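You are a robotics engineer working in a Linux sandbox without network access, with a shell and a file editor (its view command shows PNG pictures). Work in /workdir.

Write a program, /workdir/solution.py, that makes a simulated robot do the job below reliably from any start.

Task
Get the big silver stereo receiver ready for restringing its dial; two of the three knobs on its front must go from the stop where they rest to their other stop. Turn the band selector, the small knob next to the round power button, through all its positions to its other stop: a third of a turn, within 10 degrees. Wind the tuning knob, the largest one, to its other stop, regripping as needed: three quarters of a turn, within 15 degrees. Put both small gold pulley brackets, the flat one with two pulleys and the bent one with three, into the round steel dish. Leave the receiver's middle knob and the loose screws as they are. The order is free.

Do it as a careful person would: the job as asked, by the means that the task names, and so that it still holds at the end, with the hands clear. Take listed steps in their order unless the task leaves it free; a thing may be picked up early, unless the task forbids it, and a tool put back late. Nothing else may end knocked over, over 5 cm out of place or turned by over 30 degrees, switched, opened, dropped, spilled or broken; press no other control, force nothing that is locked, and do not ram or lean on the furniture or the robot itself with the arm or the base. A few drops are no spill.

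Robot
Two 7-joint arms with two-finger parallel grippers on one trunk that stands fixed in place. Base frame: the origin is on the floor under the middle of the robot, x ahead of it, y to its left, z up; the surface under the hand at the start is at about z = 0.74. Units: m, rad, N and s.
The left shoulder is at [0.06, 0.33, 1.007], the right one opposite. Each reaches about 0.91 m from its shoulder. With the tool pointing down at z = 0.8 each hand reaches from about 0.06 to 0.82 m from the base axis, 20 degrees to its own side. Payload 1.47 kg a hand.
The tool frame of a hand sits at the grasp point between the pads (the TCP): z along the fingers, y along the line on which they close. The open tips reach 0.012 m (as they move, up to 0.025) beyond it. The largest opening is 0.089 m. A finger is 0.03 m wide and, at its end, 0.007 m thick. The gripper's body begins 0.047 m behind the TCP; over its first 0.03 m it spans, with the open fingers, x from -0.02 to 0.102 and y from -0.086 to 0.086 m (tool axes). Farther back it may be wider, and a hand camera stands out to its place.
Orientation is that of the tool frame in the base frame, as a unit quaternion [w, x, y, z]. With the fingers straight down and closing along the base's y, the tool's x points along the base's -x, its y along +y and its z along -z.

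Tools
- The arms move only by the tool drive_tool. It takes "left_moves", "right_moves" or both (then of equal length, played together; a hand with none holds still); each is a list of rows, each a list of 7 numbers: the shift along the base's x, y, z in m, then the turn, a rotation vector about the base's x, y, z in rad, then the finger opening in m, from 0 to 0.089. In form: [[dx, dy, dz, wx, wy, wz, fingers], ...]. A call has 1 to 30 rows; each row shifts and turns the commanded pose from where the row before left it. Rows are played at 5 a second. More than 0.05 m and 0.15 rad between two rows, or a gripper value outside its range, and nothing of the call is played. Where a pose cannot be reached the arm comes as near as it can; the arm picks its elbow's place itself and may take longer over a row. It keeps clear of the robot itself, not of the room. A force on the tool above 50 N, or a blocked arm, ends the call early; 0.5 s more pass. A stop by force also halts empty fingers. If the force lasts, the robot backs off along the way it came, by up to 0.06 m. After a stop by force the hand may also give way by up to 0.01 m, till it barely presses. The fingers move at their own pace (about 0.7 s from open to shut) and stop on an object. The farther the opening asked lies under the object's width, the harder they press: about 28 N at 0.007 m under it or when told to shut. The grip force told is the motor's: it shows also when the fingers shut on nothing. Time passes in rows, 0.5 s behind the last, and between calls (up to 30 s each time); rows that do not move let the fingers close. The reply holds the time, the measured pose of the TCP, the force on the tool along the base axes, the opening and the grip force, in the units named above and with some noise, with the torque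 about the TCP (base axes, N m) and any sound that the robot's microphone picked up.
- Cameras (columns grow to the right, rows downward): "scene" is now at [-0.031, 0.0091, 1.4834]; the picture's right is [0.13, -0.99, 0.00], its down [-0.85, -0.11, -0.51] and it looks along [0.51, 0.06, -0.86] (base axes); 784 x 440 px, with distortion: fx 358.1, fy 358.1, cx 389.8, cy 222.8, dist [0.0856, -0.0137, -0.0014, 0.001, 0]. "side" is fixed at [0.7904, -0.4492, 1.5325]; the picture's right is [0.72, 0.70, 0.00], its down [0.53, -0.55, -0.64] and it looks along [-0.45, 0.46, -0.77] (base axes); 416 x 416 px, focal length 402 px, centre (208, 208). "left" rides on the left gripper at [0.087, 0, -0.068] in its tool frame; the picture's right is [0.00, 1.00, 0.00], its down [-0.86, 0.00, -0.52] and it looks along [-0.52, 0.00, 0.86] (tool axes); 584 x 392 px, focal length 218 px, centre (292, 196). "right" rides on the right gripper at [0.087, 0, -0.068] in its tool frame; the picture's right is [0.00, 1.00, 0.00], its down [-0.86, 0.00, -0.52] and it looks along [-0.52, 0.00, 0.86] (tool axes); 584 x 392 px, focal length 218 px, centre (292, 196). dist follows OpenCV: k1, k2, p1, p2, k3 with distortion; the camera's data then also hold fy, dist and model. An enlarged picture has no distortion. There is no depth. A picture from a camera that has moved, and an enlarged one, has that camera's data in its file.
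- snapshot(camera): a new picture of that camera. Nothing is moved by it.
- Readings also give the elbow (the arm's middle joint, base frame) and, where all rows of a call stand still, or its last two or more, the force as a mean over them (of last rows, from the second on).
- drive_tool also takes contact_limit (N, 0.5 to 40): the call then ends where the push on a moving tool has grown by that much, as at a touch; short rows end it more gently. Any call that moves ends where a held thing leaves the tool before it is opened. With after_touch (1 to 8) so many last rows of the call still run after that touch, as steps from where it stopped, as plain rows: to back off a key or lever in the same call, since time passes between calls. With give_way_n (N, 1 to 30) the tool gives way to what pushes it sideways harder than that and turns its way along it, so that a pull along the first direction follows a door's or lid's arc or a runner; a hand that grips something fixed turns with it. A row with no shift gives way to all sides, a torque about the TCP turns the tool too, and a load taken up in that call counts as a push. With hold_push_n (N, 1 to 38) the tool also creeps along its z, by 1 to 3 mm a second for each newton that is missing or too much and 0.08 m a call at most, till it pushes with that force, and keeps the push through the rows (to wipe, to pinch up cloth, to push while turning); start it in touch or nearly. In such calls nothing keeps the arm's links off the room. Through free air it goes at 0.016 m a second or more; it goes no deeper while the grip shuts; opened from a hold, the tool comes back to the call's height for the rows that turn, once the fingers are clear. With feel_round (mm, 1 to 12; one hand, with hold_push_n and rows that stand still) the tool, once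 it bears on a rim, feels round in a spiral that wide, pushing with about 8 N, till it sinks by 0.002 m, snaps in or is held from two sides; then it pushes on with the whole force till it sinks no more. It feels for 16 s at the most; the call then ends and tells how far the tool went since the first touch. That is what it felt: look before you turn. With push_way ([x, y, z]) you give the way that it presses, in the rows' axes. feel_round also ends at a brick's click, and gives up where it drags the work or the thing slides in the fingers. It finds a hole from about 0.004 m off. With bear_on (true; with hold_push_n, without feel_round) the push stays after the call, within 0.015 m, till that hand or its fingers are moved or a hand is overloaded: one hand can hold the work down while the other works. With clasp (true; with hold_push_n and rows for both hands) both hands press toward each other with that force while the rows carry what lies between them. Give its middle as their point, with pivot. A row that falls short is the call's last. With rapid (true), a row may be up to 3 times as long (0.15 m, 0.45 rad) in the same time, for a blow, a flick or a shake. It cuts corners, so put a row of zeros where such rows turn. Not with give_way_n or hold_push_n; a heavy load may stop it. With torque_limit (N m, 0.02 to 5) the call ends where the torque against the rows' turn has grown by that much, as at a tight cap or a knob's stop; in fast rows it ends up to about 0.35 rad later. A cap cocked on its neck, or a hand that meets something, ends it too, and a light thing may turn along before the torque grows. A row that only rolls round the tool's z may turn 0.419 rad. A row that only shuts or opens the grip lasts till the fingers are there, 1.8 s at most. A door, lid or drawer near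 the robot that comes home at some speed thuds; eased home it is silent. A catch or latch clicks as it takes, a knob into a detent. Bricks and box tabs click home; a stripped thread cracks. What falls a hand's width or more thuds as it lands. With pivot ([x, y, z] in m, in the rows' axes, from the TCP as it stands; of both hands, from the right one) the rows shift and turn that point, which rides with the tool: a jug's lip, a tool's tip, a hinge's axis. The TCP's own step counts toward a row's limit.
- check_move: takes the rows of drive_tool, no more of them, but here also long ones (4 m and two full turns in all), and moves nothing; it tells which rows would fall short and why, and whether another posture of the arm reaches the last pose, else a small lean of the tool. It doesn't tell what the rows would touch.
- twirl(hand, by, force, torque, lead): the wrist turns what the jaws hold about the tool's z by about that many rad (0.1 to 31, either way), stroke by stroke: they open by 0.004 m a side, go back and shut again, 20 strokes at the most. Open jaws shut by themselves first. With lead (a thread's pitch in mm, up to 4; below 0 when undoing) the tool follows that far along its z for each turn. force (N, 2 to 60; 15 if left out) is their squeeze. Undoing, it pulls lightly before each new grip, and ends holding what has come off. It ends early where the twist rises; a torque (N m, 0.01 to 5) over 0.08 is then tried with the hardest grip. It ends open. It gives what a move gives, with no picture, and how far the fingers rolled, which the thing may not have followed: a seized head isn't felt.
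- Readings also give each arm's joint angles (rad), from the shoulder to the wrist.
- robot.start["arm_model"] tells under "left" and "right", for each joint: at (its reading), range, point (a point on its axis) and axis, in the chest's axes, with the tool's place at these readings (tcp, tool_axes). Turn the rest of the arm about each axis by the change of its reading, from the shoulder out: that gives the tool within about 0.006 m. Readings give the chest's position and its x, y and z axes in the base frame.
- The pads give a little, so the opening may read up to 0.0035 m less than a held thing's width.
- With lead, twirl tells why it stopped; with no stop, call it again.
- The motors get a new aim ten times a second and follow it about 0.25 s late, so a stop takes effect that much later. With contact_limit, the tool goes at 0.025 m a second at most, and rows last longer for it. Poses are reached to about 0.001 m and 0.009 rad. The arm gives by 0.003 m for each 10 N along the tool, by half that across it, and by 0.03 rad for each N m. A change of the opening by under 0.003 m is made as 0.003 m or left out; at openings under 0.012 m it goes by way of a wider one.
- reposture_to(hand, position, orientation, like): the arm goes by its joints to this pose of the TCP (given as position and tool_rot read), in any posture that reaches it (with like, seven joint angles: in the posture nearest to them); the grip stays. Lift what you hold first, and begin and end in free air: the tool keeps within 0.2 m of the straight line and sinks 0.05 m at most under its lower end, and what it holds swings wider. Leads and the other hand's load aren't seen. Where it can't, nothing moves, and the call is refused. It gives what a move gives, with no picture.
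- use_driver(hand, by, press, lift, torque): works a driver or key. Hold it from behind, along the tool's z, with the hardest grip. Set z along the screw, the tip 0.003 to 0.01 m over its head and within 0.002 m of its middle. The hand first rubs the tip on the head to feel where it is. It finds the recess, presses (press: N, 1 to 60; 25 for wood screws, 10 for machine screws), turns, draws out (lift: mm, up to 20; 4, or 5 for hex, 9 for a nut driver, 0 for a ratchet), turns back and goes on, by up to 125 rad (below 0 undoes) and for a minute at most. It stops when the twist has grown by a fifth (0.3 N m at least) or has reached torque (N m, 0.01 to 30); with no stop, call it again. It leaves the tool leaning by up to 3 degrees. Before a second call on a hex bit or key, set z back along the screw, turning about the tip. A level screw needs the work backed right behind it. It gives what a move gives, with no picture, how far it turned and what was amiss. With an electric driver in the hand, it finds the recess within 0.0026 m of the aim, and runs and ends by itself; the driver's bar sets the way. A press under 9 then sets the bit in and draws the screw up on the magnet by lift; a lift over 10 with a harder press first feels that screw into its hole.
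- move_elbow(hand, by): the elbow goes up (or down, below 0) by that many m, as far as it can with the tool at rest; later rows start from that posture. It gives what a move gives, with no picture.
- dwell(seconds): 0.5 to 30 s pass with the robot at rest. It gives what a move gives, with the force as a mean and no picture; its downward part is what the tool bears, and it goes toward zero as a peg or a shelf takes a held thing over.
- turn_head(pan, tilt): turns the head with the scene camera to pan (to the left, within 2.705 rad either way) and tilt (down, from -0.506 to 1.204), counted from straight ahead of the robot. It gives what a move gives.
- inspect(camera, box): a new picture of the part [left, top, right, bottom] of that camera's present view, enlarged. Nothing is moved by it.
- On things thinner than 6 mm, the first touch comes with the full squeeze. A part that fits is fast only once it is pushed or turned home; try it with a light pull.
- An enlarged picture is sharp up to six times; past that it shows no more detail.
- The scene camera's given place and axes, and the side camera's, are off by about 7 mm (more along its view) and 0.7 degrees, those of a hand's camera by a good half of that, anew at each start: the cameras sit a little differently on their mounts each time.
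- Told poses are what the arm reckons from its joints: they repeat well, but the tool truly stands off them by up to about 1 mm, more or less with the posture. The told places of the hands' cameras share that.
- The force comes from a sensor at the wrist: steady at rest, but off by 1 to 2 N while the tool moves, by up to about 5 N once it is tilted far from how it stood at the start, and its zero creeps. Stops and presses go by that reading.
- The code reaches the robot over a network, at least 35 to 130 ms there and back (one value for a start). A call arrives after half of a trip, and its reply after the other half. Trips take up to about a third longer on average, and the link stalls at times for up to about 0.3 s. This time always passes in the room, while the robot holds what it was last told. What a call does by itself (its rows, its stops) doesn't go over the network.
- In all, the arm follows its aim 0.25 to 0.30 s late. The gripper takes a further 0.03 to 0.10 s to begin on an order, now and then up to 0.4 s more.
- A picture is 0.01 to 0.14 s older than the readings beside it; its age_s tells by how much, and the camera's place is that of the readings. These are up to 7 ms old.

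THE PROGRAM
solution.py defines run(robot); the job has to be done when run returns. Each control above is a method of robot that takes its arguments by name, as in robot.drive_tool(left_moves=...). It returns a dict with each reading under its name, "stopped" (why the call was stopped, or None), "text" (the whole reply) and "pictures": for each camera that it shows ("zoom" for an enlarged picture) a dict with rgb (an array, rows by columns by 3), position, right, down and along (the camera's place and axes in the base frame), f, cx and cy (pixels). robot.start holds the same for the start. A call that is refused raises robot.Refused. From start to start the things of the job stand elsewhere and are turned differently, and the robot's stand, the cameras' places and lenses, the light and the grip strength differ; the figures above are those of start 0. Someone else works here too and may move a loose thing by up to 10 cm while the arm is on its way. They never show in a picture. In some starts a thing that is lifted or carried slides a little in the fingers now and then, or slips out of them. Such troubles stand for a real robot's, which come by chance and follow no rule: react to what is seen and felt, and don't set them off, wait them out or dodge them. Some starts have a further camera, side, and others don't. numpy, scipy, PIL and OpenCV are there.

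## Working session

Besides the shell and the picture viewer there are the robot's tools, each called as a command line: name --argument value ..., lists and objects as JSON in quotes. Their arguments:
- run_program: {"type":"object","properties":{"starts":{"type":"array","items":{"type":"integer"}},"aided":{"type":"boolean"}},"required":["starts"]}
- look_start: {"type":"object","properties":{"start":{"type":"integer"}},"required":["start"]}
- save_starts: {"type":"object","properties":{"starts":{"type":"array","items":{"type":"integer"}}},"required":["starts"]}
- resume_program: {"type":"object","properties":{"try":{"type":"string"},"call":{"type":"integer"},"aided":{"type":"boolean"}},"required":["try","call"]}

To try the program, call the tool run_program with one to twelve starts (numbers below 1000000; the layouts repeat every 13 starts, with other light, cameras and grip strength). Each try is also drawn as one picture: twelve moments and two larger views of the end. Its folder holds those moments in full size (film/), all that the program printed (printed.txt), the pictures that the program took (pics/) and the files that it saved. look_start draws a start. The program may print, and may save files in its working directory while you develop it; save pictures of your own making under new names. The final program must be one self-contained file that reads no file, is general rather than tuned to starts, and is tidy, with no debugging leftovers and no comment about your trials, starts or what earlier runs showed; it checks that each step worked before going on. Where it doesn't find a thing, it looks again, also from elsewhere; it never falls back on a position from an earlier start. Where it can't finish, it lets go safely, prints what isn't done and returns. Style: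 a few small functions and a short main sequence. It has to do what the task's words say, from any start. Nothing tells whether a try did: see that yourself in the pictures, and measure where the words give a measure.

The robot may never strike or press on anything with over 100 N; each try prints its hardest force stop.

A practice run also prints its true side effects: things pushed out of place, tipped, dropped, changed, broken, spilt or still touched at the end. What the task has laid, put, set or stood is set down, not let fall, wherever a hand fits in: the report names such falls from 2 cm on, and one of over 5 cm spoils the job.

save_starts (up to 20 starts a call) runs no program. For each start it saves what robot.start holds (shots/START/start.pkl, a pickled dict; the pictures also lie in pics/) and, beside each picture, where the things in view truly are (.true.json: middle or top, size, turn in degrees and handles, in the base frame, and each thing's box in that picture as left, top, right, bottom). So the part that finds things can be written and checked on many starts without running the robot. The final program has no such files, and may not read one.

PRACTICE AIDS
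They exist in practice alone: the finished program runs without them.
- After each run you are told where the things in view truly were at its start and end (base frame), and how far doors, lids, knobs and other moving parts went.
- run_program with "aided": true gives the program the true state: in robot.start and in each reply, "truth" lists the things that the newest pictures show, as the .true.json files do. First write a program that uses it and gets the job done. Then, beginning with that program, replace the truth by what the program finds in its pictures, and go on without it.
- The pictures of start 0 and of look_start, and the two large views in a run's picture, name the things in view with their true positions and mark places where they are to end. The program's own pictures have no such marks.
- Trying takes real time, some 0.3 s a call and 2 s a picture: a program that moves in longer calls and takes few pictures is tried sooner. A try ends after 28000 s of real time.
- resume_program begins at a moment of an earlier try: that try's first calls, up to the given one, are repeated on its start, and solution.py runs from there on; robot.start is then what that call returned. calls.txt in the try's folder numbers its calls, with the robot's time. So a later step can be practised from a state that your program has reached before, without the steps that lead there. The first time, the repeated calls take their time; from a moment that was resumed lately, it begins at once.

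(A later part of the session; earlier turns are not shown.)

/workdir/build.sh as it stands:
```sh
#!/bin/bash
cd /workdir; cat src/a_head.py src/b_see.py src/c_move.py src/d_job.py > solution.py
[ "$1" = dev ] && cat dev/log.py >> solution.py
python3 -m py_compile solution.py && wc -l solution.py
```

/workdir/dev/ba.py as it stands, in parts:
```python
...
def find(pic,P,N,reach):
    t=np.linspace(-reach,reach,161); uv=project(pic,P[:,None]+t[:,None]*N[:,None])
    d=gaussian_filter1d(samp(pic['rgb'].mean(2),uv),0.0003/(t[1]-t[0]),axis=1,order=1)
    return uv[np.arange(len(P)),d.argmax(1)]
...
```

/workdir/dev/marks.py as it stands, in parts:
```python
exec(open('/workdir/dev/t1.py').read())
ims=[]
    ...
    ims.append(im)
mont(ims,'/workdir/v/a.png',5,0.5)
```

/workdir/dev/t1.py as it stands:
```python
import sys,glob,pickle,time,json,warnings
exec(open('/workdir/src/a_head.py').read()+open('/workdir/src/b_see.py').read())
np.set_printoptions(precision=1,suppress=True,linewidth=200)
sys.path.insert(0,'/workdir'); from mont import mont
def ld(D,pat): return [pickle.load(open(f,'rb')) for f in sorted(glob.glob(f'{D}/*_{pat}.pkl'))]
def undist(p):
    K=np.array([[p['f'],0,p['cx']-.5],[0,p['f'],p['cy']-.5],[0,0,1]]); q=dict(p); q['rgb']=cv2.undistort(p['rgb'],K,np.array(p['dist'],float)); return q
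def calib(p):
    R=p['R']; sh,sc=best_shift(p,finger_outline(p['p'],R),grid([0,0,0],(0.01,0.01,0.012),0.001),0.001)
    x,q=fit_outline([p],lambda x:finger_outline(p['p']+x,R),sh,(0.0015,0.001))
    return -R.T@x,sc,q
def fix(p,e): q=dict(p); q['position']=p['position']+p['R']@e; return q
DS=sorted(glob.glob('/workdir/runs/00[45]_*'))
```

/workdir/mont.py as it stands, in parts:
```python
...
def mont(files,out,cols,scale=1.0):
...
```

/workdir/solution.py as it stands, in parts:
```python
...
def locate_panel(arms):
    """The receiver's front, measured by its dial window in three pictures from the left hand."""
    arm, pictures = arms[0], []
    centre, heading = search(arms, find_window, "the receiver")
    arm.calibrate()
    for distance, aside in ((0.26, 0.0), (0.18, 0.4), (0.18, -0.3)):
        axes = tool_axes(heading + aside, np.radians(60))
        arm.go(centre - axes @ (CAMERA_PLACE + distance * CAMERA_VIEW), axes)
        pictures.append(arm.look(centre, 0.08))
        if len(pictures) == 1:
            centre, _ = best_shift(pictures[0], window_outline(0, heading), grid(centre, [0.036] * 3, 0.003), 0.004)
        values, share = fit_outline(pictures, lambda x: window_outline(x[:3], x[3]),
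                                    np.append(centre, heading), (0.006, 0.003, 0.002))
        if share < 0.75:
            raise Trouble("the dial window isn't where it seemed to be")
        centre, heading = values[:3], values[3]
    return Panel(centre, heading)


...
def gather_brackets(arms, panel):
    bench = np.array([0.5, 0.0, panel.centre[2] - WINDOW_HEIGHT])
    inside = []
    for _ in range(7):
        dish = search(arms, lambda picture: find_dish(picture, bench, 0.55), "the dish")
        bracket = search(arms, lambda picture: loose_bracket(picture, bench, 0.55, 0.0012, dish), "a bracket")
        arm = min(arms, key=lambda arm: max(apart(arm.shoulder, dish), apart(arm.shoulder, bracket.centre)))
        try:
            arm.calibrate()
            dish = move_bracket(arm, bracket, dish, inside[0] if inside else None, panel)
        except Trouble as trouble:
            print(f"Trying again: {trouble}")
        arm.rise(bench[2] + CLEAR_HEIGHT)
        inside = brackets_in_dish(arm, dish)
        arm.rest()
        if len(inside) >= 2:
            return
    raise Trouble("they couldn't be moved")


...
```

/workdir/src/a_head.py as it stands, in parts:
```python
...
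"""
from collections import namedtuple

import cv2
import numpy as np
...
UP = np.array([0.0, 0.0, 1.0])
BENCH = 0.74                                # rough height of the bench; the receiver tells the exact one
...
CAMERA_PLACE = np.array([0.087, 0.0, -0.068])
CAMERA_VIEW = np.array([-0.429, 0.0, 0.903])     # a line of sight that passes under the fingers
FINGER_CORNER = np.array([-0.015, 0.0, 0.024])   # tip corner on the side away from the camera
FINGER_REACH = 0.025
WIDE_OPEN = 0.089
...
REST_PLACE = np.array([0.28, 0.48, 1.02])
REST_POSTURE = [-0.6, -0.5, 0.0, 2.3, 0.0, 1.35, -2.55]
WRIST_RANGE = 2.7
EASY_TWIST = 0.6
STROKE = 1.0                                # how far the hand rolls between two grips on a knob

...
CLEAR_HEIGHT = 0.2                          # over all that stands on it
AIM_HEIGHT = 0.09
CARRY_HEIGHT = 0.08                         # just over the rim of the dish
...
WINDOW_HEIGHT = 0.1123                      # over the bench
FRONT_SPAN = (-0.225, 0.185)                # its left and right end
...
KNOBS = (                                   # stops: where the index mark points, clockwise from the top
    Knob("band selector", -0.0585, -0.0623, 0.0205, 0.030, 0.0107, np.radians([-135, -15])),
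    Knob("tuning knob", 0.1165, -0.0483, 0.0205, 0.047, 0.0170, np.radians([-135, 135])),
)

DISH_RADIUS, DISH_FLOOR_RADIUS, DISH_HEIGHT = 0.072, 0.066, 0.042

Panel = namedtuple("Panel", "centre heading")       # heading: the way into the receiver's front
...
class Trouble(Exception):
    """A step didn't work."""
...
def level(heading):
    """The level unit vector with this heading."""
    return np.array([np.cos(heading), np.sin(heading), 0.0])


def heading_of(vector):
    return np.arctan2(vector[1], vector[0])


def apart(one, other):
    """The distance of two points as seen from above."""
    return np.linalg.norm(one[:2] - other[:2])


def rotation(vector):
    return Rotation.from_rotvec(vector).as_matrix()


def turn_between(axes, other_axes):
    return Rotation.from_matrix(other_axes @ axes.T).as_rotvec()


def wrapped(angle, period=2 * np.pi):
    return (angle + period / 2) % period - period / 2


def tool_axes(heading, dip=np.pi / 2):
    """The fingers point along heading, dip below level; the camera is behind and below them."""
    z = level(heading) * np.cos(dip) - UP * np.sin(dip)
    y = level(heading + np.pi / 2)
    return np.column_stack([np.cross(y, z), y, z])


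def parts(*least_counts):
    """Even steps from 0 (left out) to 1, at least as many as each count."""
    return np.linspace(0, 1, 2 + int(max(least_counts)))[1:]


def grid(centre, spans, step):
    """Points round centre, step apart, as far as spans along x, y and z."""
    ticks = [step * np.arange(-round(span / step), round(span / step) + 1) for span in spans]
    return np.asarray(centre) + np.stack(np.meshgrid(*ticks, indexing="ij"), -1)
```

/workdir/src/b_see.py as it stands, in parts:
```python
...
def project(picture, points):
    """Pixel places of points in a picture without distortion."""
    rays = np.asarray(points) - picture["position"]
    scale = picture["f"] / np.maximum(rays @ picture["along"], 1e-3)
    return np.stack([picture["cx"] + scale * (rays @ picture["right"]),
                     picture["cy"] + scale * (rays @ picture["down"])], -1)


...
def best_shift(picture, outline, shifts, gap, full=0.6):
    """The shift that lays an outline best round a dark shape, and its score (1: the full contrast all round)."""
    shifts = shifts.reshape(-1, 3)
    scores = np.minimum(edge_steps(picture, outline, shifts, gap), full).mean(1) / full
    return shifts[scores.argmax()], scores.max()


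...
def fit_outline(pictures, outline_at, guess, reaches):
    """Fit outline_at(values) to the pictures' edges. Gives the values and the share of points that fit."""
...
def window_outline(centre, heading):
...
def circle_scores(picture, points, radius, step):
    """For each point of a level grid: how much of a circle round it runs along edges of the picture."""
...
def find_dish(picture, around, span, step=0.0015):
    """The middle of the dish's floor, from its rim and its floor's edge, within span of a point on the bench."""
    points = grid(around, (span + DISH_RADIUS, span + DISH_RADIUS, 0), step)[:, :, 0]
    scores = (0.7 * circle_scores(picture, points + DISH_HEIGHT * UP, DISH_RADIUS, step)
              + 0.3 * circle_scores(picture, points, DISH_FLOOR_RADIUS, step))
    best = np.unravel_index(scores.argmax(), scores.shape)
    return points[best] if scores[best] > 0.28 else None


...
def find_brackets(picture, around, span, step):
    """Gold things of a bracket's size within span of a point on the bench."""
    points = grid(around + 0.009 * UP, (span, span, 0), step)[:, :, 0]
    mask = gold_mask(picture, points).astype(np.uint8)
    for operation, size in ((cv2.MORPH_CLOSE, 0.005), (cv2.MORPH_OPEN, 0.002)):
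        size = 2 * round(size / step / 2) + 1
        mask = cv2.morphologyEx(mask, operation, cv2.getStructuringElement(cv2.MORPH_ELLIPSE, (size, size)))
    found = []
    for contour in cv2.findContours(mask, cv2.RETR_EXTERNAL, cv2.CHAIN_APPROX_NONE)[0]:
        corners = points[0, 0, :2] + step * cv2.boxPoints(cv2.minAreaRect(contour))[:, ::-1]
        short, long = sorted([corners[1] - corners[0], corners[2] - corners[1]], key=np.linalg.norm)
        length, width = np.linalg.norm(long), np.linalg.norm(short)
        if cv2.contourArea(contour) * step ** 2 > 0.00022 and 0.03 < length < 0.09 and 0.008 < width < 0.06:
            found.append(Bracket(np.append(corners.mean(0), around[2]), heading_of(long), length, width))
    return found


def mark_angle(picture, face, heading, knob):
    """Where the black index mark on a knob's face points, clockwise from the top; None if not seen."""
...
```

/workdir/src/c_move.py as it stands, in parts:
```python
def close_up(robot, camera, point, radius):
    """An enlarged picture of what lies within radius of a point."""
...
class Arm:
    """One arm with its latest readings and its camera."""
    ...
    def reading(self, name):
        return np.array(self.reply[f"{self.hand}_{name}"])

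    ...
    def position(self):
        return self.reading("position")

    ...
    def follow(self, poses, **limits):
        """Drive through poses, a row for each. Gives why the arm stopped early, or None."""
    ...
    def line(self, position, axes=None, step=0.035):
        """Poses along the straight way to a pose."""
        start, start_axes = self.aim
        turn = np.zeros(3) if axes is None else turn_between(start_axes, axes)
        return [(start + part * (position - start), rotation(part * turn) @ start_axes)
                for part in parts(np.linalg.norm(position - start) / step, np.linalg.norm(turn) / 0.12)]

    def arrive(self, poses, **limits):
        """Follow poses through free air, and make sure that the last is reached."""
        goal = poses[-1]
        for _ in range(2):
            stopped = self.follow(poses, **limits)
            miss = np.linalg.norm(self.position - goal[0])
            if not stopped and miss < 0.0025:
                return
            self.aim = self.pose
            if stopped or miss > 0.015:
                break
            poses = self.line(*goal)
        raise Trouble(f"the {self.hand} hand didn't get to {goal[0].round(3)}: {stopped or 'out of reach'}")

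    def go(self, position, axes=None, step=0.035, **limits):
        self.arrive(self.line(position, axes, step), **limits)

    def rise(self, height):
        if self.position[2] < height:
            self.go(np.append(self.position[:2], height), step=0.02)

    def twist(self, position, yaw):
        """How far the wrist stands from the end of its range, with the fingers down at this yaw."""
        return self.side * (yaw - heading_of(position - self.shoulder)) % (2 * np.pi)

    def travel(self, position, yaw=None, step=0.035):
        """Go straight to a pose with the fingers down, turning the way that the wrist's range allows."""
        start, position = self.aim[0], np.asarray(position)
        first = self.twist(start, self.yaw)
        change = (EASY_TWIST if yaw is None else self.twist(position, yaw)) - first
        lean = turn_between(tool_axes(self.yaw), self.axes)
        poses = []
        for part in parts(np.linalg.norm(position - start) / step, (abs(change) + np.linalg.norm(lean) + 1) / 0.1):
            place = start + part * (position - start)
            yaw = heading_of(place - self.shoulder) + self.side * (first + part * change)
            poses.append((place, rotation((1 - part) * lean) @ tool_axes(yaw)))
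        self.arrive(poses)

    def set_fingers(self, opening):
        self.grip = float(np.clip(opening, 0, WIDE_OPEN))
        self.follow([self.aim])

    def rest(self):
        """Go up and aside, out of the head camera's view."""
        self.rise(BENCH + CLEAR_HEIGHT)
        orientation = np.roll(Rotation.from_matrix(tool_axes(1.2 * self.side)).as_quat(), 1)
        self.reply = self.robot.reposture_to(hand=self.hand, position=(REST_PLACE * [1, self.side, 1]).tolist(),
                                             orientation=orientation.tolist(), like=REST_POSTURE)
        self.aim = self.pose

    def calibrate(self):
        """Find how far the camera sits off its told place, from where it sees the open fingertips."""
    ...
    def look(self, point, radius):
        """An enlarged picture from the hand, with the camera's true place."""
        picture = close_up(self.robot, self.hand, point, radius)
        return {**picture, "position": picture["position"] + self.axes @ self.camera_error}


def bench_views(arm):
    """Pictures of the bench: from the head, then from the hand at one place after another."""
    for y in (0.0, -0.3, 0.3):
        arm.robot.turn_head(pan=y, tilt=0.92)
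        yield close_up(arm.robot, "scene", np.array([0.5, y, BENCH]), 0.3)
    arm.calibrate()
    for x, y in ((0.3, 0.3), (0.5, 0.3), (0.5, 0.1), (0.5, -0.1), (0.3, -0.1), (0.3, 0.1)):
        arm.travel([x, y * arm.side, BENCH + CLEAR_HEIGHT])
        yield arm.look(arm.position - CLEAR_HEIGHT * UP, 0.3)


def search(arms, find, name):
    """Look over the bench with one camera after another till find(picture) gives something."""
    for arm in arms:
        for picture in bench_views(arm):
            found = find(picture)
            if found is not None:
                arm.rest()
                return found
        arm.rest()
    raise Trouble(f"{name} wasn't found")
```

```bash
cd /workdir; grep -E "mark|to0" runs/008_start0/log.txt | cut -c1-150 | sed 's/ yaw [-0-9.]*//'; n=$(grep -n find_dish runs/008_start0/log.txt | head -1 | cut -d: -f1); sed -n "$n,+62p" runs/008_start0/log.txt | cut -c1-200 | sed 's/array//g; s/  */ /g'
```

```text
  [2] mark_angle -133.7
l t32.8 20 to0.3 [0.6186 0.232  0.8016] err [-0.8 -1.2 -0.3] j -1.0 1.1 -1.8 g 0.022/0.0292 F [ 2.2 -3.4  0.3] 
  [3] mark_angle -70.1
l t42.2 12 to0.3 [0.6161 0.2361 0.8032] err [-1.4 -1.8 -0.2] j -1.0 0.5 -1.7 g 0.022/0.0292 F [ 1.2 -3.5  1.2] 
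l t48.5 28 to0.15 [0.6175 0.2315 0.8015] err [-1.9 -1.7 -0.4] j -1.0 1.1 -1.8 g 0.022/0.0288 F [-1.6 -2.8  0.9] 
  [4] mark_angle -7.1
l t55.5 32 to0.15 [0.6144 0.2428 0.8022] err [-2.5  3.6 -1.3] j -1.2 -0.5 -1.4 g 0.022/0.0292 F [-0.2 -2.2  1.7] stopped in row 3 (left hand)
  [5] mark_angle -8.9
  [6] mark_angle -137.2
l t74.9 20 to0.3 [0.6859 0.0697 0.8169] err [-0.6 -1.8  1. ] j -1.0 1.4 -1.9 g 0.039/0.0468 F [ 2.4 -5.1  2.6] 
  [7] mark_angle -75.1
l t86.1 20 to0.3 [0.6847 0.069  0.817 ] err [-1.8 -2.5  1.1] j -1.0 1.4 -2.0 g 0.039/0.0464 F [ 3.3 -5.1  2.2] 
  [8] mark_angle -15.9
l t97.2 20 to0.3 [0.6838 0.069  0.8169] err [-2.7 -2.5  1. ] j -0.9 1.4 -1.9 g 0.039/0.0464 F [ 3.  -6.7  0.4] 
  [9] mark_angle 40.3
l t108.2 20 to0.3 [0.6835 0.0687 0.8172] err [-3.  -2.8  1.3] j -0.9 1.4 -2.0 g 0.039/0.0460 F [ 3.2 -5.8  1. ] 
  [10] mark_angle 95.3
l t117.6 10 to0.3 [0.6804 0.0753 0.8192] err [-3.5 -2.5  1.7] j -1.0 0.7 -1.6 g 0.039/0.0456 F [ 1.2 -4.2  2.7] 
l t121.9 37 to0.15 [0.6814 0.072  0.8192] err [-5.1  0.5  3.3] j -0.9 1.0 -1.8 g 0.039/0.0456 F [ 1.  -1.9  1. ] stopped in row 19 (left hand
  [11] mark_angle 130.6
 [12] find_dish [ 0.332 -0.129 0.7405]
 [13] find_brackets [(([0.5081, 0.096 , 0.7405]), 1.2827, 0.0441, 0.0145), (([ 0.4896, -0.2887, 0.7405]), 2.8198, 0.0626, 0.0277)]
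l t138.2 13 [0.509 0.0974 0.9407] err [0.9 1.4 0.2] yaw 0.12 j -0.0 1.1 -2.5 g 0.062/0.0624 F [-0.3 0.2 -0.2] 
 [14] find_brackets [(([0.5017, 0.0898, 0.7405]), 1.249, 0.0493, 0.0158)]
l t143.4 22 [0.502 0.0904 0.941 ] err [0.3 0.6 0.3] yaw 1.25 j -0.0 1.1 -1.4 g 0.062/0.0624 F [-0.3 0. 0.4] 
l t145.4 1 [0.5026 0.0896 0.9411] err [ 0.9 -0.2 0.4] yaw 1.25 j -0.0 1.1 -1.4 g 0.032/0.0312 F [-0.3 0. 0.3] 
l t147.1 5 [0.5022 0.0901 0.8302] err [ 0.5 0.3 -0.3] yaw 1.25 j -0.1 0.8 -1.3 g 0.032/0.0312 F [-0.2 0. 0.3] 
 [15] find_brackets [(([0.5042, 0.0886, 0.7405]), 1.4307, 0.0532, 0.0174)]
l t150.3 12 [0.5049 0.0883 0.8311] err [ 0.7 -0.3 0.9] yaw 1.43 j -0.1 0.8 -1.2 g 0.032/0.0312 F [-0.1 0.2 0.2] 
l t151.2 1 [0.505 0.0886 0.8306] err [0.8 0. 0.4] yaw 1.43 j -0.1 0.8 -1.2 g 0.033/0.0344 F [-0.2 0.2 0.1] 
l t152.1 1 [0.505 0.0886 0.8306] err [0.8 0. 0.1] yaw 1.43 j -0.1 0.8 -1.2 g 0.033/0.0344 F [-0.2 0.2 0.1] 
 [16] find_brackets [(([0.5042, 0.0883, 0.7405]), 1.41, 0.0527, 0.0174)]
l t153.8 1 [0.505 0.0888 0.8315] err [0.8 0.2 1. ] yaw 1.43 j -0.1 0.8 -1.2 g 0.031/0.0312 F [-0.2 0.1 0.1] 
l t155.0 3 [0.5042 0.0886 0.7972] err [-0. 0.3 -0.3] yaw 1.41 j -0.1 0.7 -1.2 g 0.031/0.0312 F [-0.2 0.1 0.1] 
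l t159.4 20 co2.5 [0.5042 0.0884 0.7652] err [-0. 0.1 5.7] yaw 1.41 j -0.1 0.6 -1.1 g 0.031/0.0312 F [-0.5 0. 0.6] stopped in row 19 (left hand): the force on the tool changed by as much as was 
l t160.2 1 [0.5044 0.0884 0.7674] err [0.2 0. 0.2] yaw 1.41 j -0.1 0.6 -1.1 g 0.031/0.0312 F [-0.3 0. 0.1] 
l t161.5 1 [0.5045 0.0883 0.7675] err [ 0.3 -0.1 0.3] yaw 1.41 j -0.1 0.6 -1.1 g 0.000/0.0168 F [-0.1 0. 0.5] 
l t163.3 6 [0.5046 0.0884 0.821 ] err [0.4 0.1 0.5] yaw 1.41 j -0.1 0.7 -1.2 g 0.000/0.0168 F [0. 0.2 0. ] 
l t168.9 24 [ 0.3413 -0.1087 0.821 ] err [0. 0.4 0.5] yaw -0.44 j -0.3 0.8 -2.3 g 0.000/0.0168 F [-0.2 0.1 0. ] 
 [17] find_dish [ 0.326 -0.1365 0.7405]
l t172.0 11 [ 0.3363 -0.116 0.8205] err [1. 0.6 0. ] yaw -0.43 j -0.3 0.8 -2.3 g 0.000/0.0164 F [-0.2 0.3 -0.2] 
 [18] find_dish [ 0.326 -0.1365 0.7405]
l t175.9 20 co2.5 [ 0.3369 -0.1154 0.7815] err [ 0.6 0.6 20. ] yaw -0.43 j -0.4 0.7 -2.3 g 0.000/0.0164 F [-0.5 0.3 0.5] stopped in row 15 (left hand): the force on the tool changed by as much as 
l t176.9 1 [ 0.3369 -0.1164 0.7815] err [ 0. -1. 0.] yaw -0.43 j -0.4 0.7 -2.3 g 0.028/0.0280 F [-0.3 0.3 -0.1] 
l t178.5 5 [ 0.3375 -0.1169 0.8304] err [ 0.6 -0.5 -0.1] yaw -0.43 j -0.3 0.8 -2.3 g 0.028/0.0280 F [-0.5 0. -0.2] 
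l t180.4 6 [ 0.3378 -0.1173 0.9401] err [ 0.3 -0.4 -0.4] yaw -0.43 j -0.2 1.1 -2.4 g 0.028/0.0280 F [-0.3 0.2 -0.2] 
l t181.6 1 [ 0.3377 -0.1176 0.9403] err [ 0.2 -0.7 -0.2] yaw -0.43 j -0.2 1.1 -2.4 g 0.089/0.0888 F [-0.3 0.2 -0.1] 
l t184.5 11 [ 0.3273 -0.1379 0.9403] err [ 1.3 -1.4 -0.2] yaw -0.45 j -0.2 1.1 -2.4 g 0.089/0.0888 F [-0.2 0.1 0.1] 
 [19] find_dish [ 0.3275 -0.1395 0.7405]
 [20] find_brackets [(([ 0.3433, -0.1195, 0.7405]), 2.8487, 0.0555, 0.0187)]
 [21] find_dish [ 0.332 -0.129 0.7405]
 [22] find_brackets [(([ 0.4894, -0.2887, 0.7405]), 2.8198, 0.063, 0.0277), (([ 0.3517, -0.1111, 0.7405]), 2.705, 0.0513, 0.0141)]
r t192.4 1 [ 0.2801 -0.4797 1.0199] err [0.6 0.8 0.1] yaw -1.20 j -0.1 1.4 -2.4 g 0.089/0.0888 F [-0.2 -0.1 -0.1] 
r t195.2 11 [ 0.2795 -0.2483 0.939 ] err [-0.5 1.7 -1. ] yaw -0.25 j 0.1 1.2 -2.6 g 0.089/0.0888 F [ 0.3 0.1 -0.1] 
 [22] fit_outline [([-0.0011, 0.0004, 0.0061]), 0.95]
r t198.3 11 [ 0.4891 -0.2879 0.9394] err [-0.3 0.8 -1.1] yaw -0.50 j 0.0 1.0 -2.6 g 0.089/0.0888 F [-0.3 -0.1 0.2] 
 [23] find_brackets [(([ 0.4846, -0.2967, 0.7405]), 2.8319, 0.0568, 0.0279)]
r t201.8 13 [ 0.4835 -0.2957 0.9384] err [-1.1 1. -1. ] yaw -0.31 j 0.0 1.0 -2.8 g 0.089/0.0888 F [-0.4 -0.1 -0.1] 
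r t203.0 1 [ 0.4835 -0.2953 0.9383] err [-1.1 1.4 -1.1] yaw -0.31 j 0.0 1.0 -2.8 g 0.044/0.0436 F [-0.3 0.1 -0.1] 
r t204.7 5 [ 0.4838 -0.2955 0.8295] err [-0.8 1.2 -1. ] yaw -0.31 j -0.0 0.7 -2.8 g 0.044/0.0436 F [-0.3 0.1 0.2] 
 [24] find_brackets [(([ 0.4847, -0.2974, 0.7405]), 2.8843, 0.0638, 0.0286)]
r t206.8 6 [ 0.4833 -0.2942 0.9387] err [-0.5 1.3 -1.8] yaw -0.31 j 0.0 1.0 -2.8 g 0.044/0.0436 F [-0.5 0.2 -0.2] 
r t216.2 41 [ 0.4834 -0.294 0.9388] err [-1.3 3.4 0.1] yaw -3.40 j 0.0 1.0 0.3 g 0.044/0.0436 F [-0.1 0.1 0.1] 
r t217.1 1 [ 0.4845 -0.2973 0.9388] err [-0.2 0.1 0.1] yaw -3.40 j 0.0 1.0 0.3 g 0.044/0.0436 F [-0.2 0.1 0. ] 
r t217.9 1 [ 0.4845 -0.2974 0.9388] err [-0.2 -0. 0.1] yaw -3.40 j 0.0 1.0 0.3 g 0.045/0.0436 F [-0.2 0. 0. ] 
r t219.6 5 [ 0.484 -0.2972 0.8307] err [-0.7 0.2 0.2] yaw -3.40 j -0.0 0.7 0.4 g 0.045/0.0436 F [-0.2 -0.1 0. ] 
 [25] find_brackets [(([ 0.4861, -0.296 , 0.7405]), 2.9442, 0.0556, 0.0278)]
r t221.2 1 [ 0.4841 -0.2972 0.8308] err [-0.6 0.2 0.3] yaw -3.40 j -0.0 0.7 0.4 g 0.042/0.0408 F [0. 0. 0.] 
r t222.4 3 [ 0.4863 -0.2958 0.7983] err [0.2 0.2 0.8] yaw -3.34 j -0.1 0.6 0.3 g 0.042/0.0408 F [-0.4 -0.1 0. ] 
r t225.0 20 co2.5 [ 0.4858 -0.2956 0.7833] err [-0.3 0.4 23.8] yaw -3.34 j -0.1 0.5 0.3 g 0.042/0.0408 F [0. 0. 0.6] stopped in row 10 (right hand): the force on the tool changed by as much as was
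r t227.2 8 [ 0.486 -0.2958 0.9408] err [ 0.2 -0.2 0.3] yaw -3.34 j 0.0 1.0 0.3 g 0.042/0.0408 F [0.1 0. 0.3] 
r t228.4 1 [ 0.4862 -0.2959 0.9403] err [ 0.4 -0.3 -0.2] yaw -3.34 j 0.0 1.0 0.3 g 0.089/0.0888 F [-0.1 0.1 0. ] 
r t237.5 39 [ 0.3339 -0.1281 0.9402] err [ 1.9 0.9 -0.3] yaw 0.04 j 0.0 1.0 -2.6 g 0.089/0.0888 F [-0.1 0.2 -0.1] 
 [26] find_dish [ 0.3275 -0.138 0.7405]
 [27] find_brackets [(([ 0.3442, -0.118 , 0.7405]), 2.8198, 0.0549, 0.0184)]
 [28] find_dish [ 0.332 -0.129 0.7405]
 [29] find_brackets [(([ 0.4894, -0.2887, 0.7405]), 2.8198, 0.063, 0.0277), (([ 0.3516, -0.1112, 0.7405]), 2.7234, 0.0514, 0.0138)]
r t247.6 11 [ 0.4905 -0.2881 0.9407] err [1.1 0.6 0.2] yaw -0.50 j 0.0 1.0 -2.5 g 0.089/0.0888 F [-0.3 0.1 -0.1] 
 [30] find_brackets [(([ 0.4933, -0.2935, 0.7405]), 0.3948, 0.0395, 0.0271)]
r t255.7 33 [ 0.4933 -0.2923 0.941 ] err [-0. 1.2 0.3] yaw -2.74 j 0.0 1.0 -0.3 g 0.089/0.0888 F [-0.3 0.1 -0.1] 
r t257.0 1 [ 0.4932 -0.2923 0.941 ] err [-0.1 1.2 0.3] yaw -2.74 j 0.0 1.0 -0.3 g 0.043/0.0428 F [-0.1 0.2 -0.1] 
r t258.6 5 [ 0.4936 -0.2917 0.8311] err [0.3 1.8 0.6] yaw -2.74 j -0.0 0.7 -0.3 g 0.043/0.0428 F [0.1 0. 0.3] 
 [31] find_brackets [(([ 0.4864, -0.2963, 0.7405]), 0.0845, 0.0547, 0.029)]
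```

```bash
cd /workdir; n=$(grep -n "mark_angle" runs/008_start0/log.txt | sed -n 5p | cut -d: -f1); sed -n "$n,+22p" runs/008_start0/log.txt | cut -c1-120 | sed 's/ yaw [-0-9.]*//; s/  */ /g' | grep -v mark; cat > dev/brk.py <<'E'
exec(open('/workdir/dev/t1.py').read())
ims=[]
for f in sys.argv[3:]:
    a=pickle.load(open(f,'rb')); p=a[0]; im=np.ascontiguousarray(p['rgb'][...,::-1])
    if 'brackets' in f:
        for b in find_brackets(*a):
            u,v=level(b.yaw),level(b.yaw+np.pi/2)
            q=project(p,[b.centre+0.009*UP+i*u*b.length/2+j*v*b.width/2 for i,j in((1,1),(1,-1),(-1,-1),(-1,1))])
            cv2.polylines(im,[q.astype(np.int32)],True,(0,0,255),1)
    elif 'dish' in f:
        d=find_dish(*a)
        if d is not None:
            for t in np.arange(0,6.28,0.2): cv2.circle(im,tuple(project(p,d+DISH_HEIGHT*UP+DISH_RADIUS*level(t)).astype(int)),2,(0,0,255),-1)
    cv2.putText(im,f.split('/')[-2][4:]+' '+f.split('/')[-1][:3],(5,20),0,0.7,(255,0,0),2)
    ims.append(cv2.resize(im,(584,392)))
mont(ims,'/workdir/v/a.png',int(sys.argv[1]),float(sys.argv[2]))
E
R=runs/008_start0; python3 dev/brk.py 3 0.8 $R/016* $R/018* $R/020* $R/024* $R/025* $R/030*
```

```text
l t68.7 6 [0.6816 0.0833 0.816 ] err [-0.2 0.2 0.1] j -1.3 0.1 -1.2 g 0.062/0.0620 F [-0.1 0.2 0.1] 
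l t70.2 1 [0.6818 0.0821 0.8173] err [ 0. -1. 1.4] j -1.3 0.1 -1.2 g 0.039/0.0472 F [ 0.4 -2.1 1.7] 
l t74.9 20 to0.3 [0.6859 0.0697 0.8169] err [-0.6 -1.8 1. ] j -1.0 1.4 -1.9 g 0.039/0.0468 F [ 2.4 -5.1 2.6] 
l t76.8 1 [0.6858 0.0699 0.8166] err [-0.7 -1.6 0.7] j -1.0 1.4 -1.9 g 0.062/0.0616 F [-0.1 -0.1 0.2] 
l t79.6 10 [0.6807 0.0826 0.8162] err [-1.1 -0.5 0.3] j -1.3 0.1 -1.2 g 0.062/0.0616 F [-0.4 -0.1 0. ] 
l t81.4 1 [0.6809 0.0815 0.8169] err [-0.9 -1.6 1. ] j -1.3 0.1 -1.2 g 0.039/0.0468 F [ 0.3 -2.5 2.2] 
l t86.1 20 to0.3 [0.6847 0.069 0.817 ] err [-1.8 -2.5 1.1] j -1.0 1.4 -2.0 g 0.039/0.0464 F [ 3.3 -5.1 2.2] 
l t87.9 1 [0.6845 0.069 0.8168] err [-2. -2.5 0.9] j -1.0 1.4 -2.0 g 0.062/0.0624 F [-0.2 -0.1 0.2] 
l t91.0 11 [0.6794 0.0828 0.8162] err [-2.4 -0.3 0.3] j -1.3 0.0 -1.2 g 0.062/0.0624 F [ 0. -0.3 0.3] 
l t92.6 1 [0.6801 0.0813 0.8168] err [-1.7 -1.8 0.9] j -1.3 0.0 -1.2 g 0.039/0.0464 F [ 0.8 -2.7 1.2] 
l t97.2 20 to0.3 [0.6838 0.069 0.8169] err [-2.7 -2.5 1. ] j -0.9 1.4 -1.9 g 0.039/0.0464 F [ 3. -6.7 0.4] 
l t99.1 1 [0.6838 0.0691 0.8169] err [-2.7 -2.4 1. ] j -0.9 1.4 -2.0 g 0.062/0.0620 F [-0.2 -0.3 0.2] 
l t102.0 10 [0.6788 0.0829 0.8166] err [-3. -0.2 0.7] j -1.2 0.0 -1.2 g 0.062/0.0620 F [ 0.1 -0.3 0.3] 
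l t103.5 1 [0.6793 0.0813 0.8171] err [-2.5 -1.8 1.2] j -1.3 0.0 -1.2 g 0.039/0.0464 F [ 0.6 -2.7 1.3] 
l t108.2 20 to0.3 [0.6835 0.0687 0.8172] err [-3. -2.8 1.3] j -0.9 1.4 -2.0 g 0.039/0.0460 F [ 3.2 -5.8 1. ]
l t110.1 1 [0.6834 0.0688 0.8171] err [-3.1 -2.7 1.2] j -0.9 1.4 -2.0 g 0.062/0.0616 F [-0.1 -0.1 0.1] 
l t113.2 11 [0.6776 0.0828 0.8163] err [-4.2 -0.3 0.4] j -1.2 0.0 -1.2 g 0.062/0.0616 F [-0.1 -0.2 0.2] 
l t114.9 1 [0.6787 0.0812 0.8178] err [-3.1 -1.9 1.9] j -1.2 0.0 -1.2 g 0.039/0.0456 F [-0.1 -2.3 3. ] 
```

View /workdir/v/a.png

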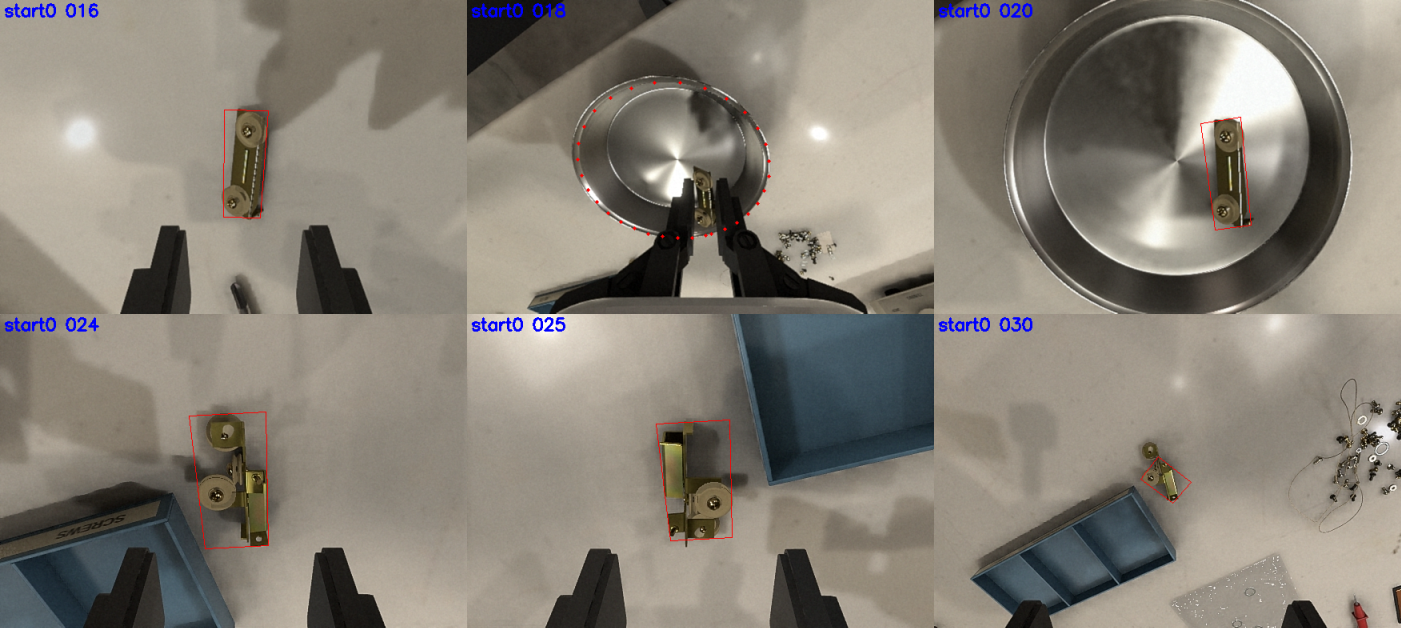

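```bash
cd /workdir; cat > dev/t6.py <<'E'
exec(open('/workdir/dev/t1.py').read())
RR=[]
for D in DS:
    T=pickle.load(open(D+'/truth.pk','rb')); eR,scR,qR=calib(ld(D,'fingR')[-1])
    for p in ld(D,'dishhi')+ld(D,'dish'):
        dish=np.array([*[t for t in p['truth'] if 'dish' in t['name']][0]['centre'][:2],0.74]); p=fix(p,eR)
        pts=grid(dish,(0.09,0.09,0),0.0015)[:,:,0]
        RR.append([[circle_scores(p,pts+h*UP,r,0.0015).max() for r in np.arange(0.056,0.078,0.001)] for h in(0.008,0.014,0.018,0.042)])
print(np.arange(56,78,1)); print((np.mean(RR,0)*100).astype(int))
E
python3 dev/t6.py
```

```text
[56 57 58 59 60 61 62 63 64 65 66 67 68 69 70 71 72 73 74 75 76 77]
[[30 32 33 36 40 46 51 55 59 62 58 49 45 43 42 42 41 40 40 41 41 40]
 [33 36 39 44 50 54 59 62 58 48 43 42 42 41 41 40 40 40 41 41 41 41]
 [36 39 45 51 57 60 60 55 46 42 42 41 41 41 40 40 41 42 42 42 43 46]
 [52 46 42 42 42 41 40 40 41 43 45 47 49 52 54 54 52 52 51 48 40 34]]
```

```bash
cd /workdir; python3 - <<'E'
s=open('src/a_head.py').read()
s=s.replace("DISH_RADIUS, DISH_FLOOR_RADIUS, DISH_HEIGHT = 0.072, 0.066, 0.042","DISH_RADIUS, DISH_HEIGHT = 0.072, 0.042\nDISH_FLOOR_RADIUS, DISH_FLOOR_HEIGHT = 0.063, 0.014")
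s=s.replace("from collections import namedtuple\n","from collections import namedtuple\nfrom functools import partial\n")
open('src/a_head.py','w').write(s)
s=open('src/b_see.py').read()
s=s.replace("circle_scores(picture, points, DISH_FLOOR_RADIUS, step)","circle_scores(picture, points + DISH_FLOOR_HEIGHT * UP, DISH_FLOOR_RADIUS, step)")
s=s.replace('"""The middle of the dish\'s floor, from its rim and its floor\'s edge, within span of a point on the bench."""','"""Where the dish stands, within span of a point on the bench, from its rim and its floor\'s edge; else None."""')
s=s.replace("(cv2.MORPH_CLOSE, 0.005)","(cv2.MORPH_CLOSE, 0.008)")
open('src/b_see.py','w').write(s)
s=open('src/c_move.py').read()
s=s.replace("if not stopped and miss < 0.0025:\n                return\n","if not stopped and miss < 0.002:\n                return\n")
s=s.replace("""            if stopped or miss > 0.015:
                break
            poses = self.line(*goal)
        raise Trouble(f"the {self.hand} hand didn't get to {goal[0].round(3)}: {stopped or 'out of reach'}")
""","""            if stopped or miss > 0.008:
                raise Trouble(f"the {self.hand} hand didn't get to {goal[0].round(3)}: {stopped or 'out of reach'}")
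            poses = self.line(*goal)
""")
s=s.replace('''    def twist(self''','''    def touch_down(self, lowest):
        """Lower the hand till something bears on it, at the most till the fingertips are at this height."""
        self.follow(self.line(np.append(self.aim[0][:2], lowest + FINGER_REACH), step=0.002), contact_limit=2.5)

    def twist(self''')
s=s.replace("self.go(np.append(self.position[:2], height), step=0.02)","self.go(np.append(self.aim[0][:2], height), step=0.02)")
s=s.replace("        if self.position[2] < height:","        if self.aim[0][2] < height - 0.002:")
s=s.replace("        self.rise(BENCH + CLEAR_HEIGHT)\n        orientation","        self.rise(BENCH + CLEAR_HEIGHT + 0.03)\n        orientation")
s=s.replace("        self.arrive(poses)\n\n    def set_fingers","        self.arrive(poses)\n\n    def set_fingers")
open('src/c_move.py','w').write(s)
E
cat > src/d_job.py <<'E'


# ---------------------------------------------------------------- the knobs

def locate_panel(arms):
    """The receiver's front, measured by its dial window in three pictures from the left hand."""
    arm, pictures = arms[0], []
    centre, heading = search(arms, find_window, "the receiver")
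    arm.calibrate()
    for distance, aside in ((0.26, 0.0), (0.18, 0.4), (0.18, -0.3)):
        axes = tool_axes(heading + aside, np.radians(60))
        arm.go(centre - axes @ (CAMERA_PLACE + distance * CAMERA_VIEW), axes)
        pictures.append(arm.look(centre, 0.08))
        if len(pictures) == 1:
            centre, _ = best_shift(pictures[0], window_outline(0, heading), grid(centre, [0.036] * 3, 0.003), 0.004)
        values, share = fit_outline(pictures, lambda x: window_outline(x[:3], x[3]),
                                    np.append(centre, heading), (0.006, 0.003, 0.002))
        if share < 0.75:
            raise Trouble("the dial window isn't where it seemed to be")
        centre, heading = values[:3], values[3]
    return Panel(centre, heading)


class KnobTurner:
    """Turns one knob to its other stop. The fingers come from above and in front, and roll about its axis."""

    def __init__(self, arm, knob):
        self.arm, self.knob = arm, knob
        self.doubt = 0.004 / knob.mark_radius           # how far off a reading of the mark may be
        self.goal = self.heading = self.pivot = None

    def pose(self, roll, back=0.0, up=0.0):
        inward, upright = level(self.heading), tool_axes(self.heading, KNOB_DIP)
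        offset = -(0.007 + back) * inward + (up - 0.002) * UP - upright @ FINGER_CORNER
        return self.pivot + rotation(roll * inward) @ offset, rotation(roll * inward) @ upright

    def arc(self, roll, step=0.1):
        """Poses from the hand's present roll to this one."""
        now = turn_between(self.pose(0)[1], self.arm.aim[1]) @ level(self.heading)
        return [self.pose(now + part * (roll - now)) for part in parts(abs(roll - now) / step)]

    def read_mark(self):
        """Where the knob's mark points; the open hand rolls aside if it isn't seen."""
        face = self.pivot - self.knob.depth * level(self.heading)
        for next_roll in (0.0, -STROKE / 2, STROKE / 2, 0.0):
            angle = mark_angle(self.arm.look(face, 0.03), face, self.heading, self.knob)
            if angle is not None:
                return angle
            self.arm.arrive(self.arc(next_roll))
        raise Trouble("its mark isn't seen")

    def stroke(self, way, angle_left):
        """Grip, turn and let go, slowly where the stop is near. Tells whether a stop was felt."""
        arm, start = self.arm, -way * STROKE / 2
        arm.arrive(self.arc(start))
        arm.set_fingers(self.knob.diameter - 0.008)
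        try:
            if abs(arm.reading("opening") - self.knob.diameter) > 0.006:
                raise Trouble("the fingers didn't close on it")
            free, felt = min(angle_left - self.doubt, STROKE), None
            if free > 0:
                felt = arm.follow(self.arc(start + way * free, 0.05), torque_limit=0.3)
            if free < STROKE and not felt:
                most = min(max(angle_left, 0) + self.doubt + 0.1, STROKE)
                felt = arm.follow(self.arc(start + way * most, 0.015), torque_limit=0.15)
            return bool(felt)
        finally:
            arm.set_fingers(self.knob.diameter + 0.015)

    def wind(self):
        """Stroke by stroke, till a stop is felt and the mark shows that it is the other one."""
        angle = self.read_mark()
        if self.goal is None:
            self.goal = max(self.knob.stops, key=lambda stop: abs(stop - angle))
        way = np.sign(self.goal - np.mean(self.knob.stops))
        for _ in range(9):
            felt_stop = self.stroke(way, way * (self.goal - angle))
            angle = self.read_mark()
            if felt_stop and abs(self.goal - angle) < self.doubt:
                return
        raise Trouble("it didn't come to its other stop")

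    def turn(self, panel):
        arm, self.heading = self.arm, panel.heading
        self.pivot = panel.centre + self.knob.right * level(panel.heading - np.pi / 2) + self.knob.up * UP
        arm.go(*self.pose(0, back=0.02, up=0.1))
        arm.set_fingers(self.knob.diameter + 0.015)
        try:
            arm.go(*self.pose(0, back=0.02), step=0.015)
            arm.go(*self.pose(0), step=0.004, contact_limit=5)
            self.wind()
        finally:
            arm.go(arm.aim[0] - 0.02 * level(self.heading), step=0.008)
            arm.go(*self.pose(0, back=0.03, up=0.1), step=0.02)


# ---------------------------------------------------------------- the brackets

def loose_bracket(picture, around, span, step, dish):
    """The bracket outside the dish that lies nearest to a point; None if there is none."""
    loose = [bracket for bracket in find_brackets(picture, around, span, step)
             if apart(bracket.centre, dish) > DISH_RADIUS]
    return min(loose, key=lambda bracket: apart(bracket.centre, around), default=None)


def grip_yaw(arm, position, along, panel):
    """Of the two ways to close across a line, the one that the wrist reaches and that keeps off the receiver."""
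    def drawback(yaw):
        twist = arm.twist(position, yaw)
        corners = position + np.array([[0.11, 0.05, 0], [0.11, -0.05, 0]]) @ tool_axes(yaw).T - panel.centre
        before, right = -corners @ level(panel.heading), corners @ level(panel.heading - np.pi / 2)
        gap = np.max([before - 0.025, FRONT_SPAN[0] - right, right - FRONT_SPAN[1]], axis=0).min()
        return (abs(twist - arm.twist(arm.position, arm.yaw)) + 30 * max(abs(twist - np.pi) - WRIST_RANGE, 0)
                + 300 * max(0.02 - gap, 0))
    return min((along, along + np.pi), key=drawback)


def aim_at(arm, bracket, dish, panel):
    """Look from above and then from close by, till the hand hovers right over the bracket. Gives it as last seen."""
    bench = bracket.centre[2]
    arm.travel(bracket.centre + CLEAR_HEIGHT * UP)
    for _ in range(8):
        high = arm.position[2] > bench + AIM_HEIGHT + 0.02
        span, step = (0.16, 0.001) if high else (0.07, 0.0005)
        seen = loose_bracket(arm.look(bracket.centre, span), bracket.centre, span, step, dish)
        if seen is None and high:
            raise Trouble("the bracket isn't there any more")
        if seen is None:
            arm.rise(bench + CLEAR_HEIGHT)
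            continue
        bracket = seen._replace(yaw=grip_yaw(arm, seen.centre, seen.yaw, panel))
        turn, off = abs(wrapped(bracket.yaw - arm.yaw)), apart(bracket.centre, arm.position)
        if not high and off < 0.006 and turn < 0.2:
            return bracket
        if turn > 0.5 or off > 0.03:
            arm.rise(bench + CLEAR_HEIGHT)
        arm.travel(np.append(bracket.centre[:2], arm.aim[0][2]), bracket.yaw)
        arm.go(bracket.centre + AIM_HEIGHT * UP, step=0.025)
    raise Trouble("the bracket can't be aimed at")


def pick_up(arm, bracket):
    """Grip a bracket across its width and lift it. Where a finger comes down on something, try a little aside."""
    bench, axes = bracket.centre[2], tool_axes(bracket.yaw)
    arm.set_fingers(bracket.width + 0.011)
    for along, across in ((0, 0), (0, 0.003), (0, -0.003), (0.016, 0), (-0.016, 0)):
        arm.go(bracket.centre + axes @ [along, across, -FINGER_REACH - 0.033], axes, step=0.015)
        arm.touch_down(bench - 0.006)
        if arm.position[2] < bench + FINGER_REACH + 0.005:
            break
        arm.rise(bench + FINGER_REACH + 0.033)
    else:
        raise Trouble("there is no room for the fingers beside the bracket")
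    arm.go(arm.position + 0.002 * UP)
    arm.set_fingers(0)
    if not arm.holding:
        raise Trouble("the fingers closed on nothing")
    arm.go(np.append(arm.aim[0][:2], bench + CARRY_HEIGHT), step=0.01)


def dish_near(arm, dish):
    """Where the dish is now: as the hand's camera sees it, else the head's, else the hand's from higher up."""
    found = find_dish(arm.look(dish, 0.17), dish, 0.13)
    if found is None:
        found = find_dish(close_up(arm.robot, "scene", dish, 0.25), dish, 0.13)
    if found is None:
        arm.rise(dish[2] + CLEAR_HEIGHT)
        found = find_dish(arm.look(dish, 0.2), dish, 0.13)
    if found is None:
        raise Trouble("the dish isn't there any more")
    return found


def carry_to_dish(arm, dish, taken, panel):
    """Bring the hand over a free half of the dish; taken is where a bracket lies in it, from its middle."""
    across = heading_of(dish - arm.shoulder) + arm.side * EASY_TWIST + np.pi / 2 if taken is None else heading_of(-taken)
    offset = 0.022 * level(across)
    for _ in range(5):
        spot = dish + offset + CARRY_HEIGHT * UP
        arm.travel(spot, grip_yaw(arm, spot, across + np.pi / 2, panel), step=0.02)
        dish = dish_near(arm, dish)
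        if apart(dish + offset, arm.position) < 0.005:
            return dish
    raise Trouble("the hand can't be brought over the dish")


def set_down(arm, bench):
    """Lower what the hand holds till it touches, and let go."""
    arm.touch_down(bench - 0.004)
    arm.set_fingers(arm.reading("opening") + 0.012)
    arm.go(np.append(arm.aim[0][:2], bench + AIM_HEIGHT), step=0.01)


def move_bracket(arm, bracket, dish, taken, panel):
    """Put one bracket into the dish, or back where it lay if that fails. Gives the dish's place."""
    arm.calibrate()
    pick_up(arm, aim_at(arm, bracket, dish, panel))
    home = arm.position, arm.yaw
    try:
        return carry_to_dish(arm, dish, taken, panel)
    except Trouble:
        if arm.holding:
            arm.travel(*home, step=0.02)
        raise
    finally:
        if arm.holding:
            set_down(arm, dish[2])


def brackets_in_dish(arm, dish):
    """Where brackets lie in the dish, from its middle."""
    arm.rise(dish[2] + CLEAR_HEIGHT)
    arm.set_fingers(WIDE_OPEN)
    arm.travel(dish + CLEAR_HEIGHT * UP)
    floor = dish_near(arm, dish) + DISH_FLOOR_HEIGHT * UP
    return [bracket.centre - floor for bracket in find_brackets(arm.look(floor, 0.08), floor, DISH_RADIUS, 0.0007)
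            if apart(bracket.centre, floor) < DISH_FLOOR_RADIUS]


def gather_brackets(arms, panel):
    """Move brackets till two are seen in the dish, each with the arm that reaches it and the dish best."""
    bench = np.array([0.5, 0.0, panel.centre[2] - WINDOW_HEIGHT])
    inside = []
    for _ in range(6):
        for arm in arms:
            arm.rest()
        dish = search(arms, lambda picture: find_dish(picture, bench, 0.55), "the dish")
        bracket = search(arms, lambda picture: loose_bracket(picture, bench, 0.55, 0.0012, dish), "a bracket")
        arm = min(arms, key=lambda arm: max(apart(arm.shoulder, dish), apart(arm.shoulder, bracket.centre)))
        try:
            dish = move_bracket(arm, bracket, dish, inside[0] if inside else None, panel)
        except Trouble as trouble:
            print(f"Trying again: {trouble}")
        inside = brackets_in_dish(arm, dish)
        if len(inside) >= 2:
            return
    raise Trouble("they couldn't be moved")


# ---------------------------------------------------------------- the job

def run(robot):
    arms = Arm(robot, "left"), Arm(robot, "right")
    steps = {f"turn the {knob.name}": KnobTurner(arms[0], knob).turn for knob in KNOBS}
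    steps["put the brackets into the dish"] = partial(gather_brackets, arms)
    panel = None
    for name in 2 * list(steps):
        try:
            if name in steps:
                panel = panel or locate_panel(arms)
                steps[name](panel)
                del steps[name]
        except (Trouble, robot.Refused) as trouble:
            print(f"Couldn't {name}: {trouble}")
            panel = None
    for arm in arms:
        arm.rest()
    print("Not done: " + "; ".join(steps) if steps else "Done.")
E
python3 - <<'E'
s=open('/workdir/src/d_job.py').read()
s=s.replace("""    arm, pictures = arms[0], []
    centre""","""    arm, pictures = arms[0], []
    centre""")
s=s.replace("""        for arm in arms:
            arm.rest()
        dish = search""","""        dish = search""")
open('/workdir/src/d_job.py','w').write(s)
s=open('/workdir/src/c_move.py').read()
s=s.replace('''    for arm in arms:
        for picture in bench_views(arm):
            found = find(picture)
            if found is not None:
                arm.rest()
                return found
        arm.rest()
    raise Trouble(f"{name} wasn't found")''','''    for picture in bench_views(arms):
        found = find(picture)
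        if found is not None:
            park(arms)
            return found
    raise Trouble(f"{name} wasn't found")''')
a=s.index('def bench_views'); b=s.index('def search')
s=s[:a]+'''def park(arms):
    for arm in arms:
        arm.rest()


def bench_views(arms):
    """Pictures of the bench: from the head, then from each hand at one place after another."""
    park(arms)
    robot = arms[0].robot
    for y in (0.0, -0.3, 0.3):
        robot.turn_head(pan=y, tilt=0.92)
        yield close_up(robot, "scene", np.array([0.5, y, BENCH]), 0.3)
    for arm in arms:
        arm.calibrate()
        for x, y in ((0.3, 0.3), (0.5, 0.3), (0.5, 0.1), (0.3, 0.1)):
            arm.travel([x, y * arm.side, BENCH + CLEAR_HEIGHT])
            yield arm.look(arm.position - CLEAR_HEIGHT * UP, 0.25)
        arm.rest()


'''+s[b:]
s=s.replace('''        self.rise(BENCH + CLEAR_HEIGHT + 0.03)
        orientation = np.roll(Rotation.from_matrix(tool_axes(1.2 * self.side)).as_quat(), 1)
        self.reply = self.robot.reposture_to(hand=self.hand, position=(REST_PLACE * [1, self.side, 1]).tolist(),
                                             orientation=orientation.tolist(), like=REST_POSTURE)
''','''        place = REST_PLACE * [1, self.side, 1]
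        if np.linalg.norm(self.position - place) < 0.005:
            return
        self.rise(BENCH + CLEAR_HEIGHT + 0.03)
        orientation = np.roll(Rotation.from_matrix(tool_axes(1.2 * self.side)).as_quat(), 1)
        self.reply = self.robot.reposture_to(hand=self.hand, position=place.tolist(),
                                             orientation=orientation.tolist(), like=REST_POSTURE)
''')
open('/workdir/src/c_move.py','w').write(s)
s=open('/workdir/src/d_job.py').read()
s=s.replace("""    for arm in arms:
        arm.rest()
    print(""","""    park(arms)
    print(""")
open('/workdir/src/d_job.py','w').write(s)
s=open('/workdir/src/a_head.py').read()
s=s.replace("STROKE = 1.0 ","KNOB_DIP = np.radians(64)                   # the fingers' slope at a knob\nSTROKE = 1.0 ")
open('/workdir/src/a_head.py','w').write(s)
E
./build.sh dev
```

```text
738 solution.py
```

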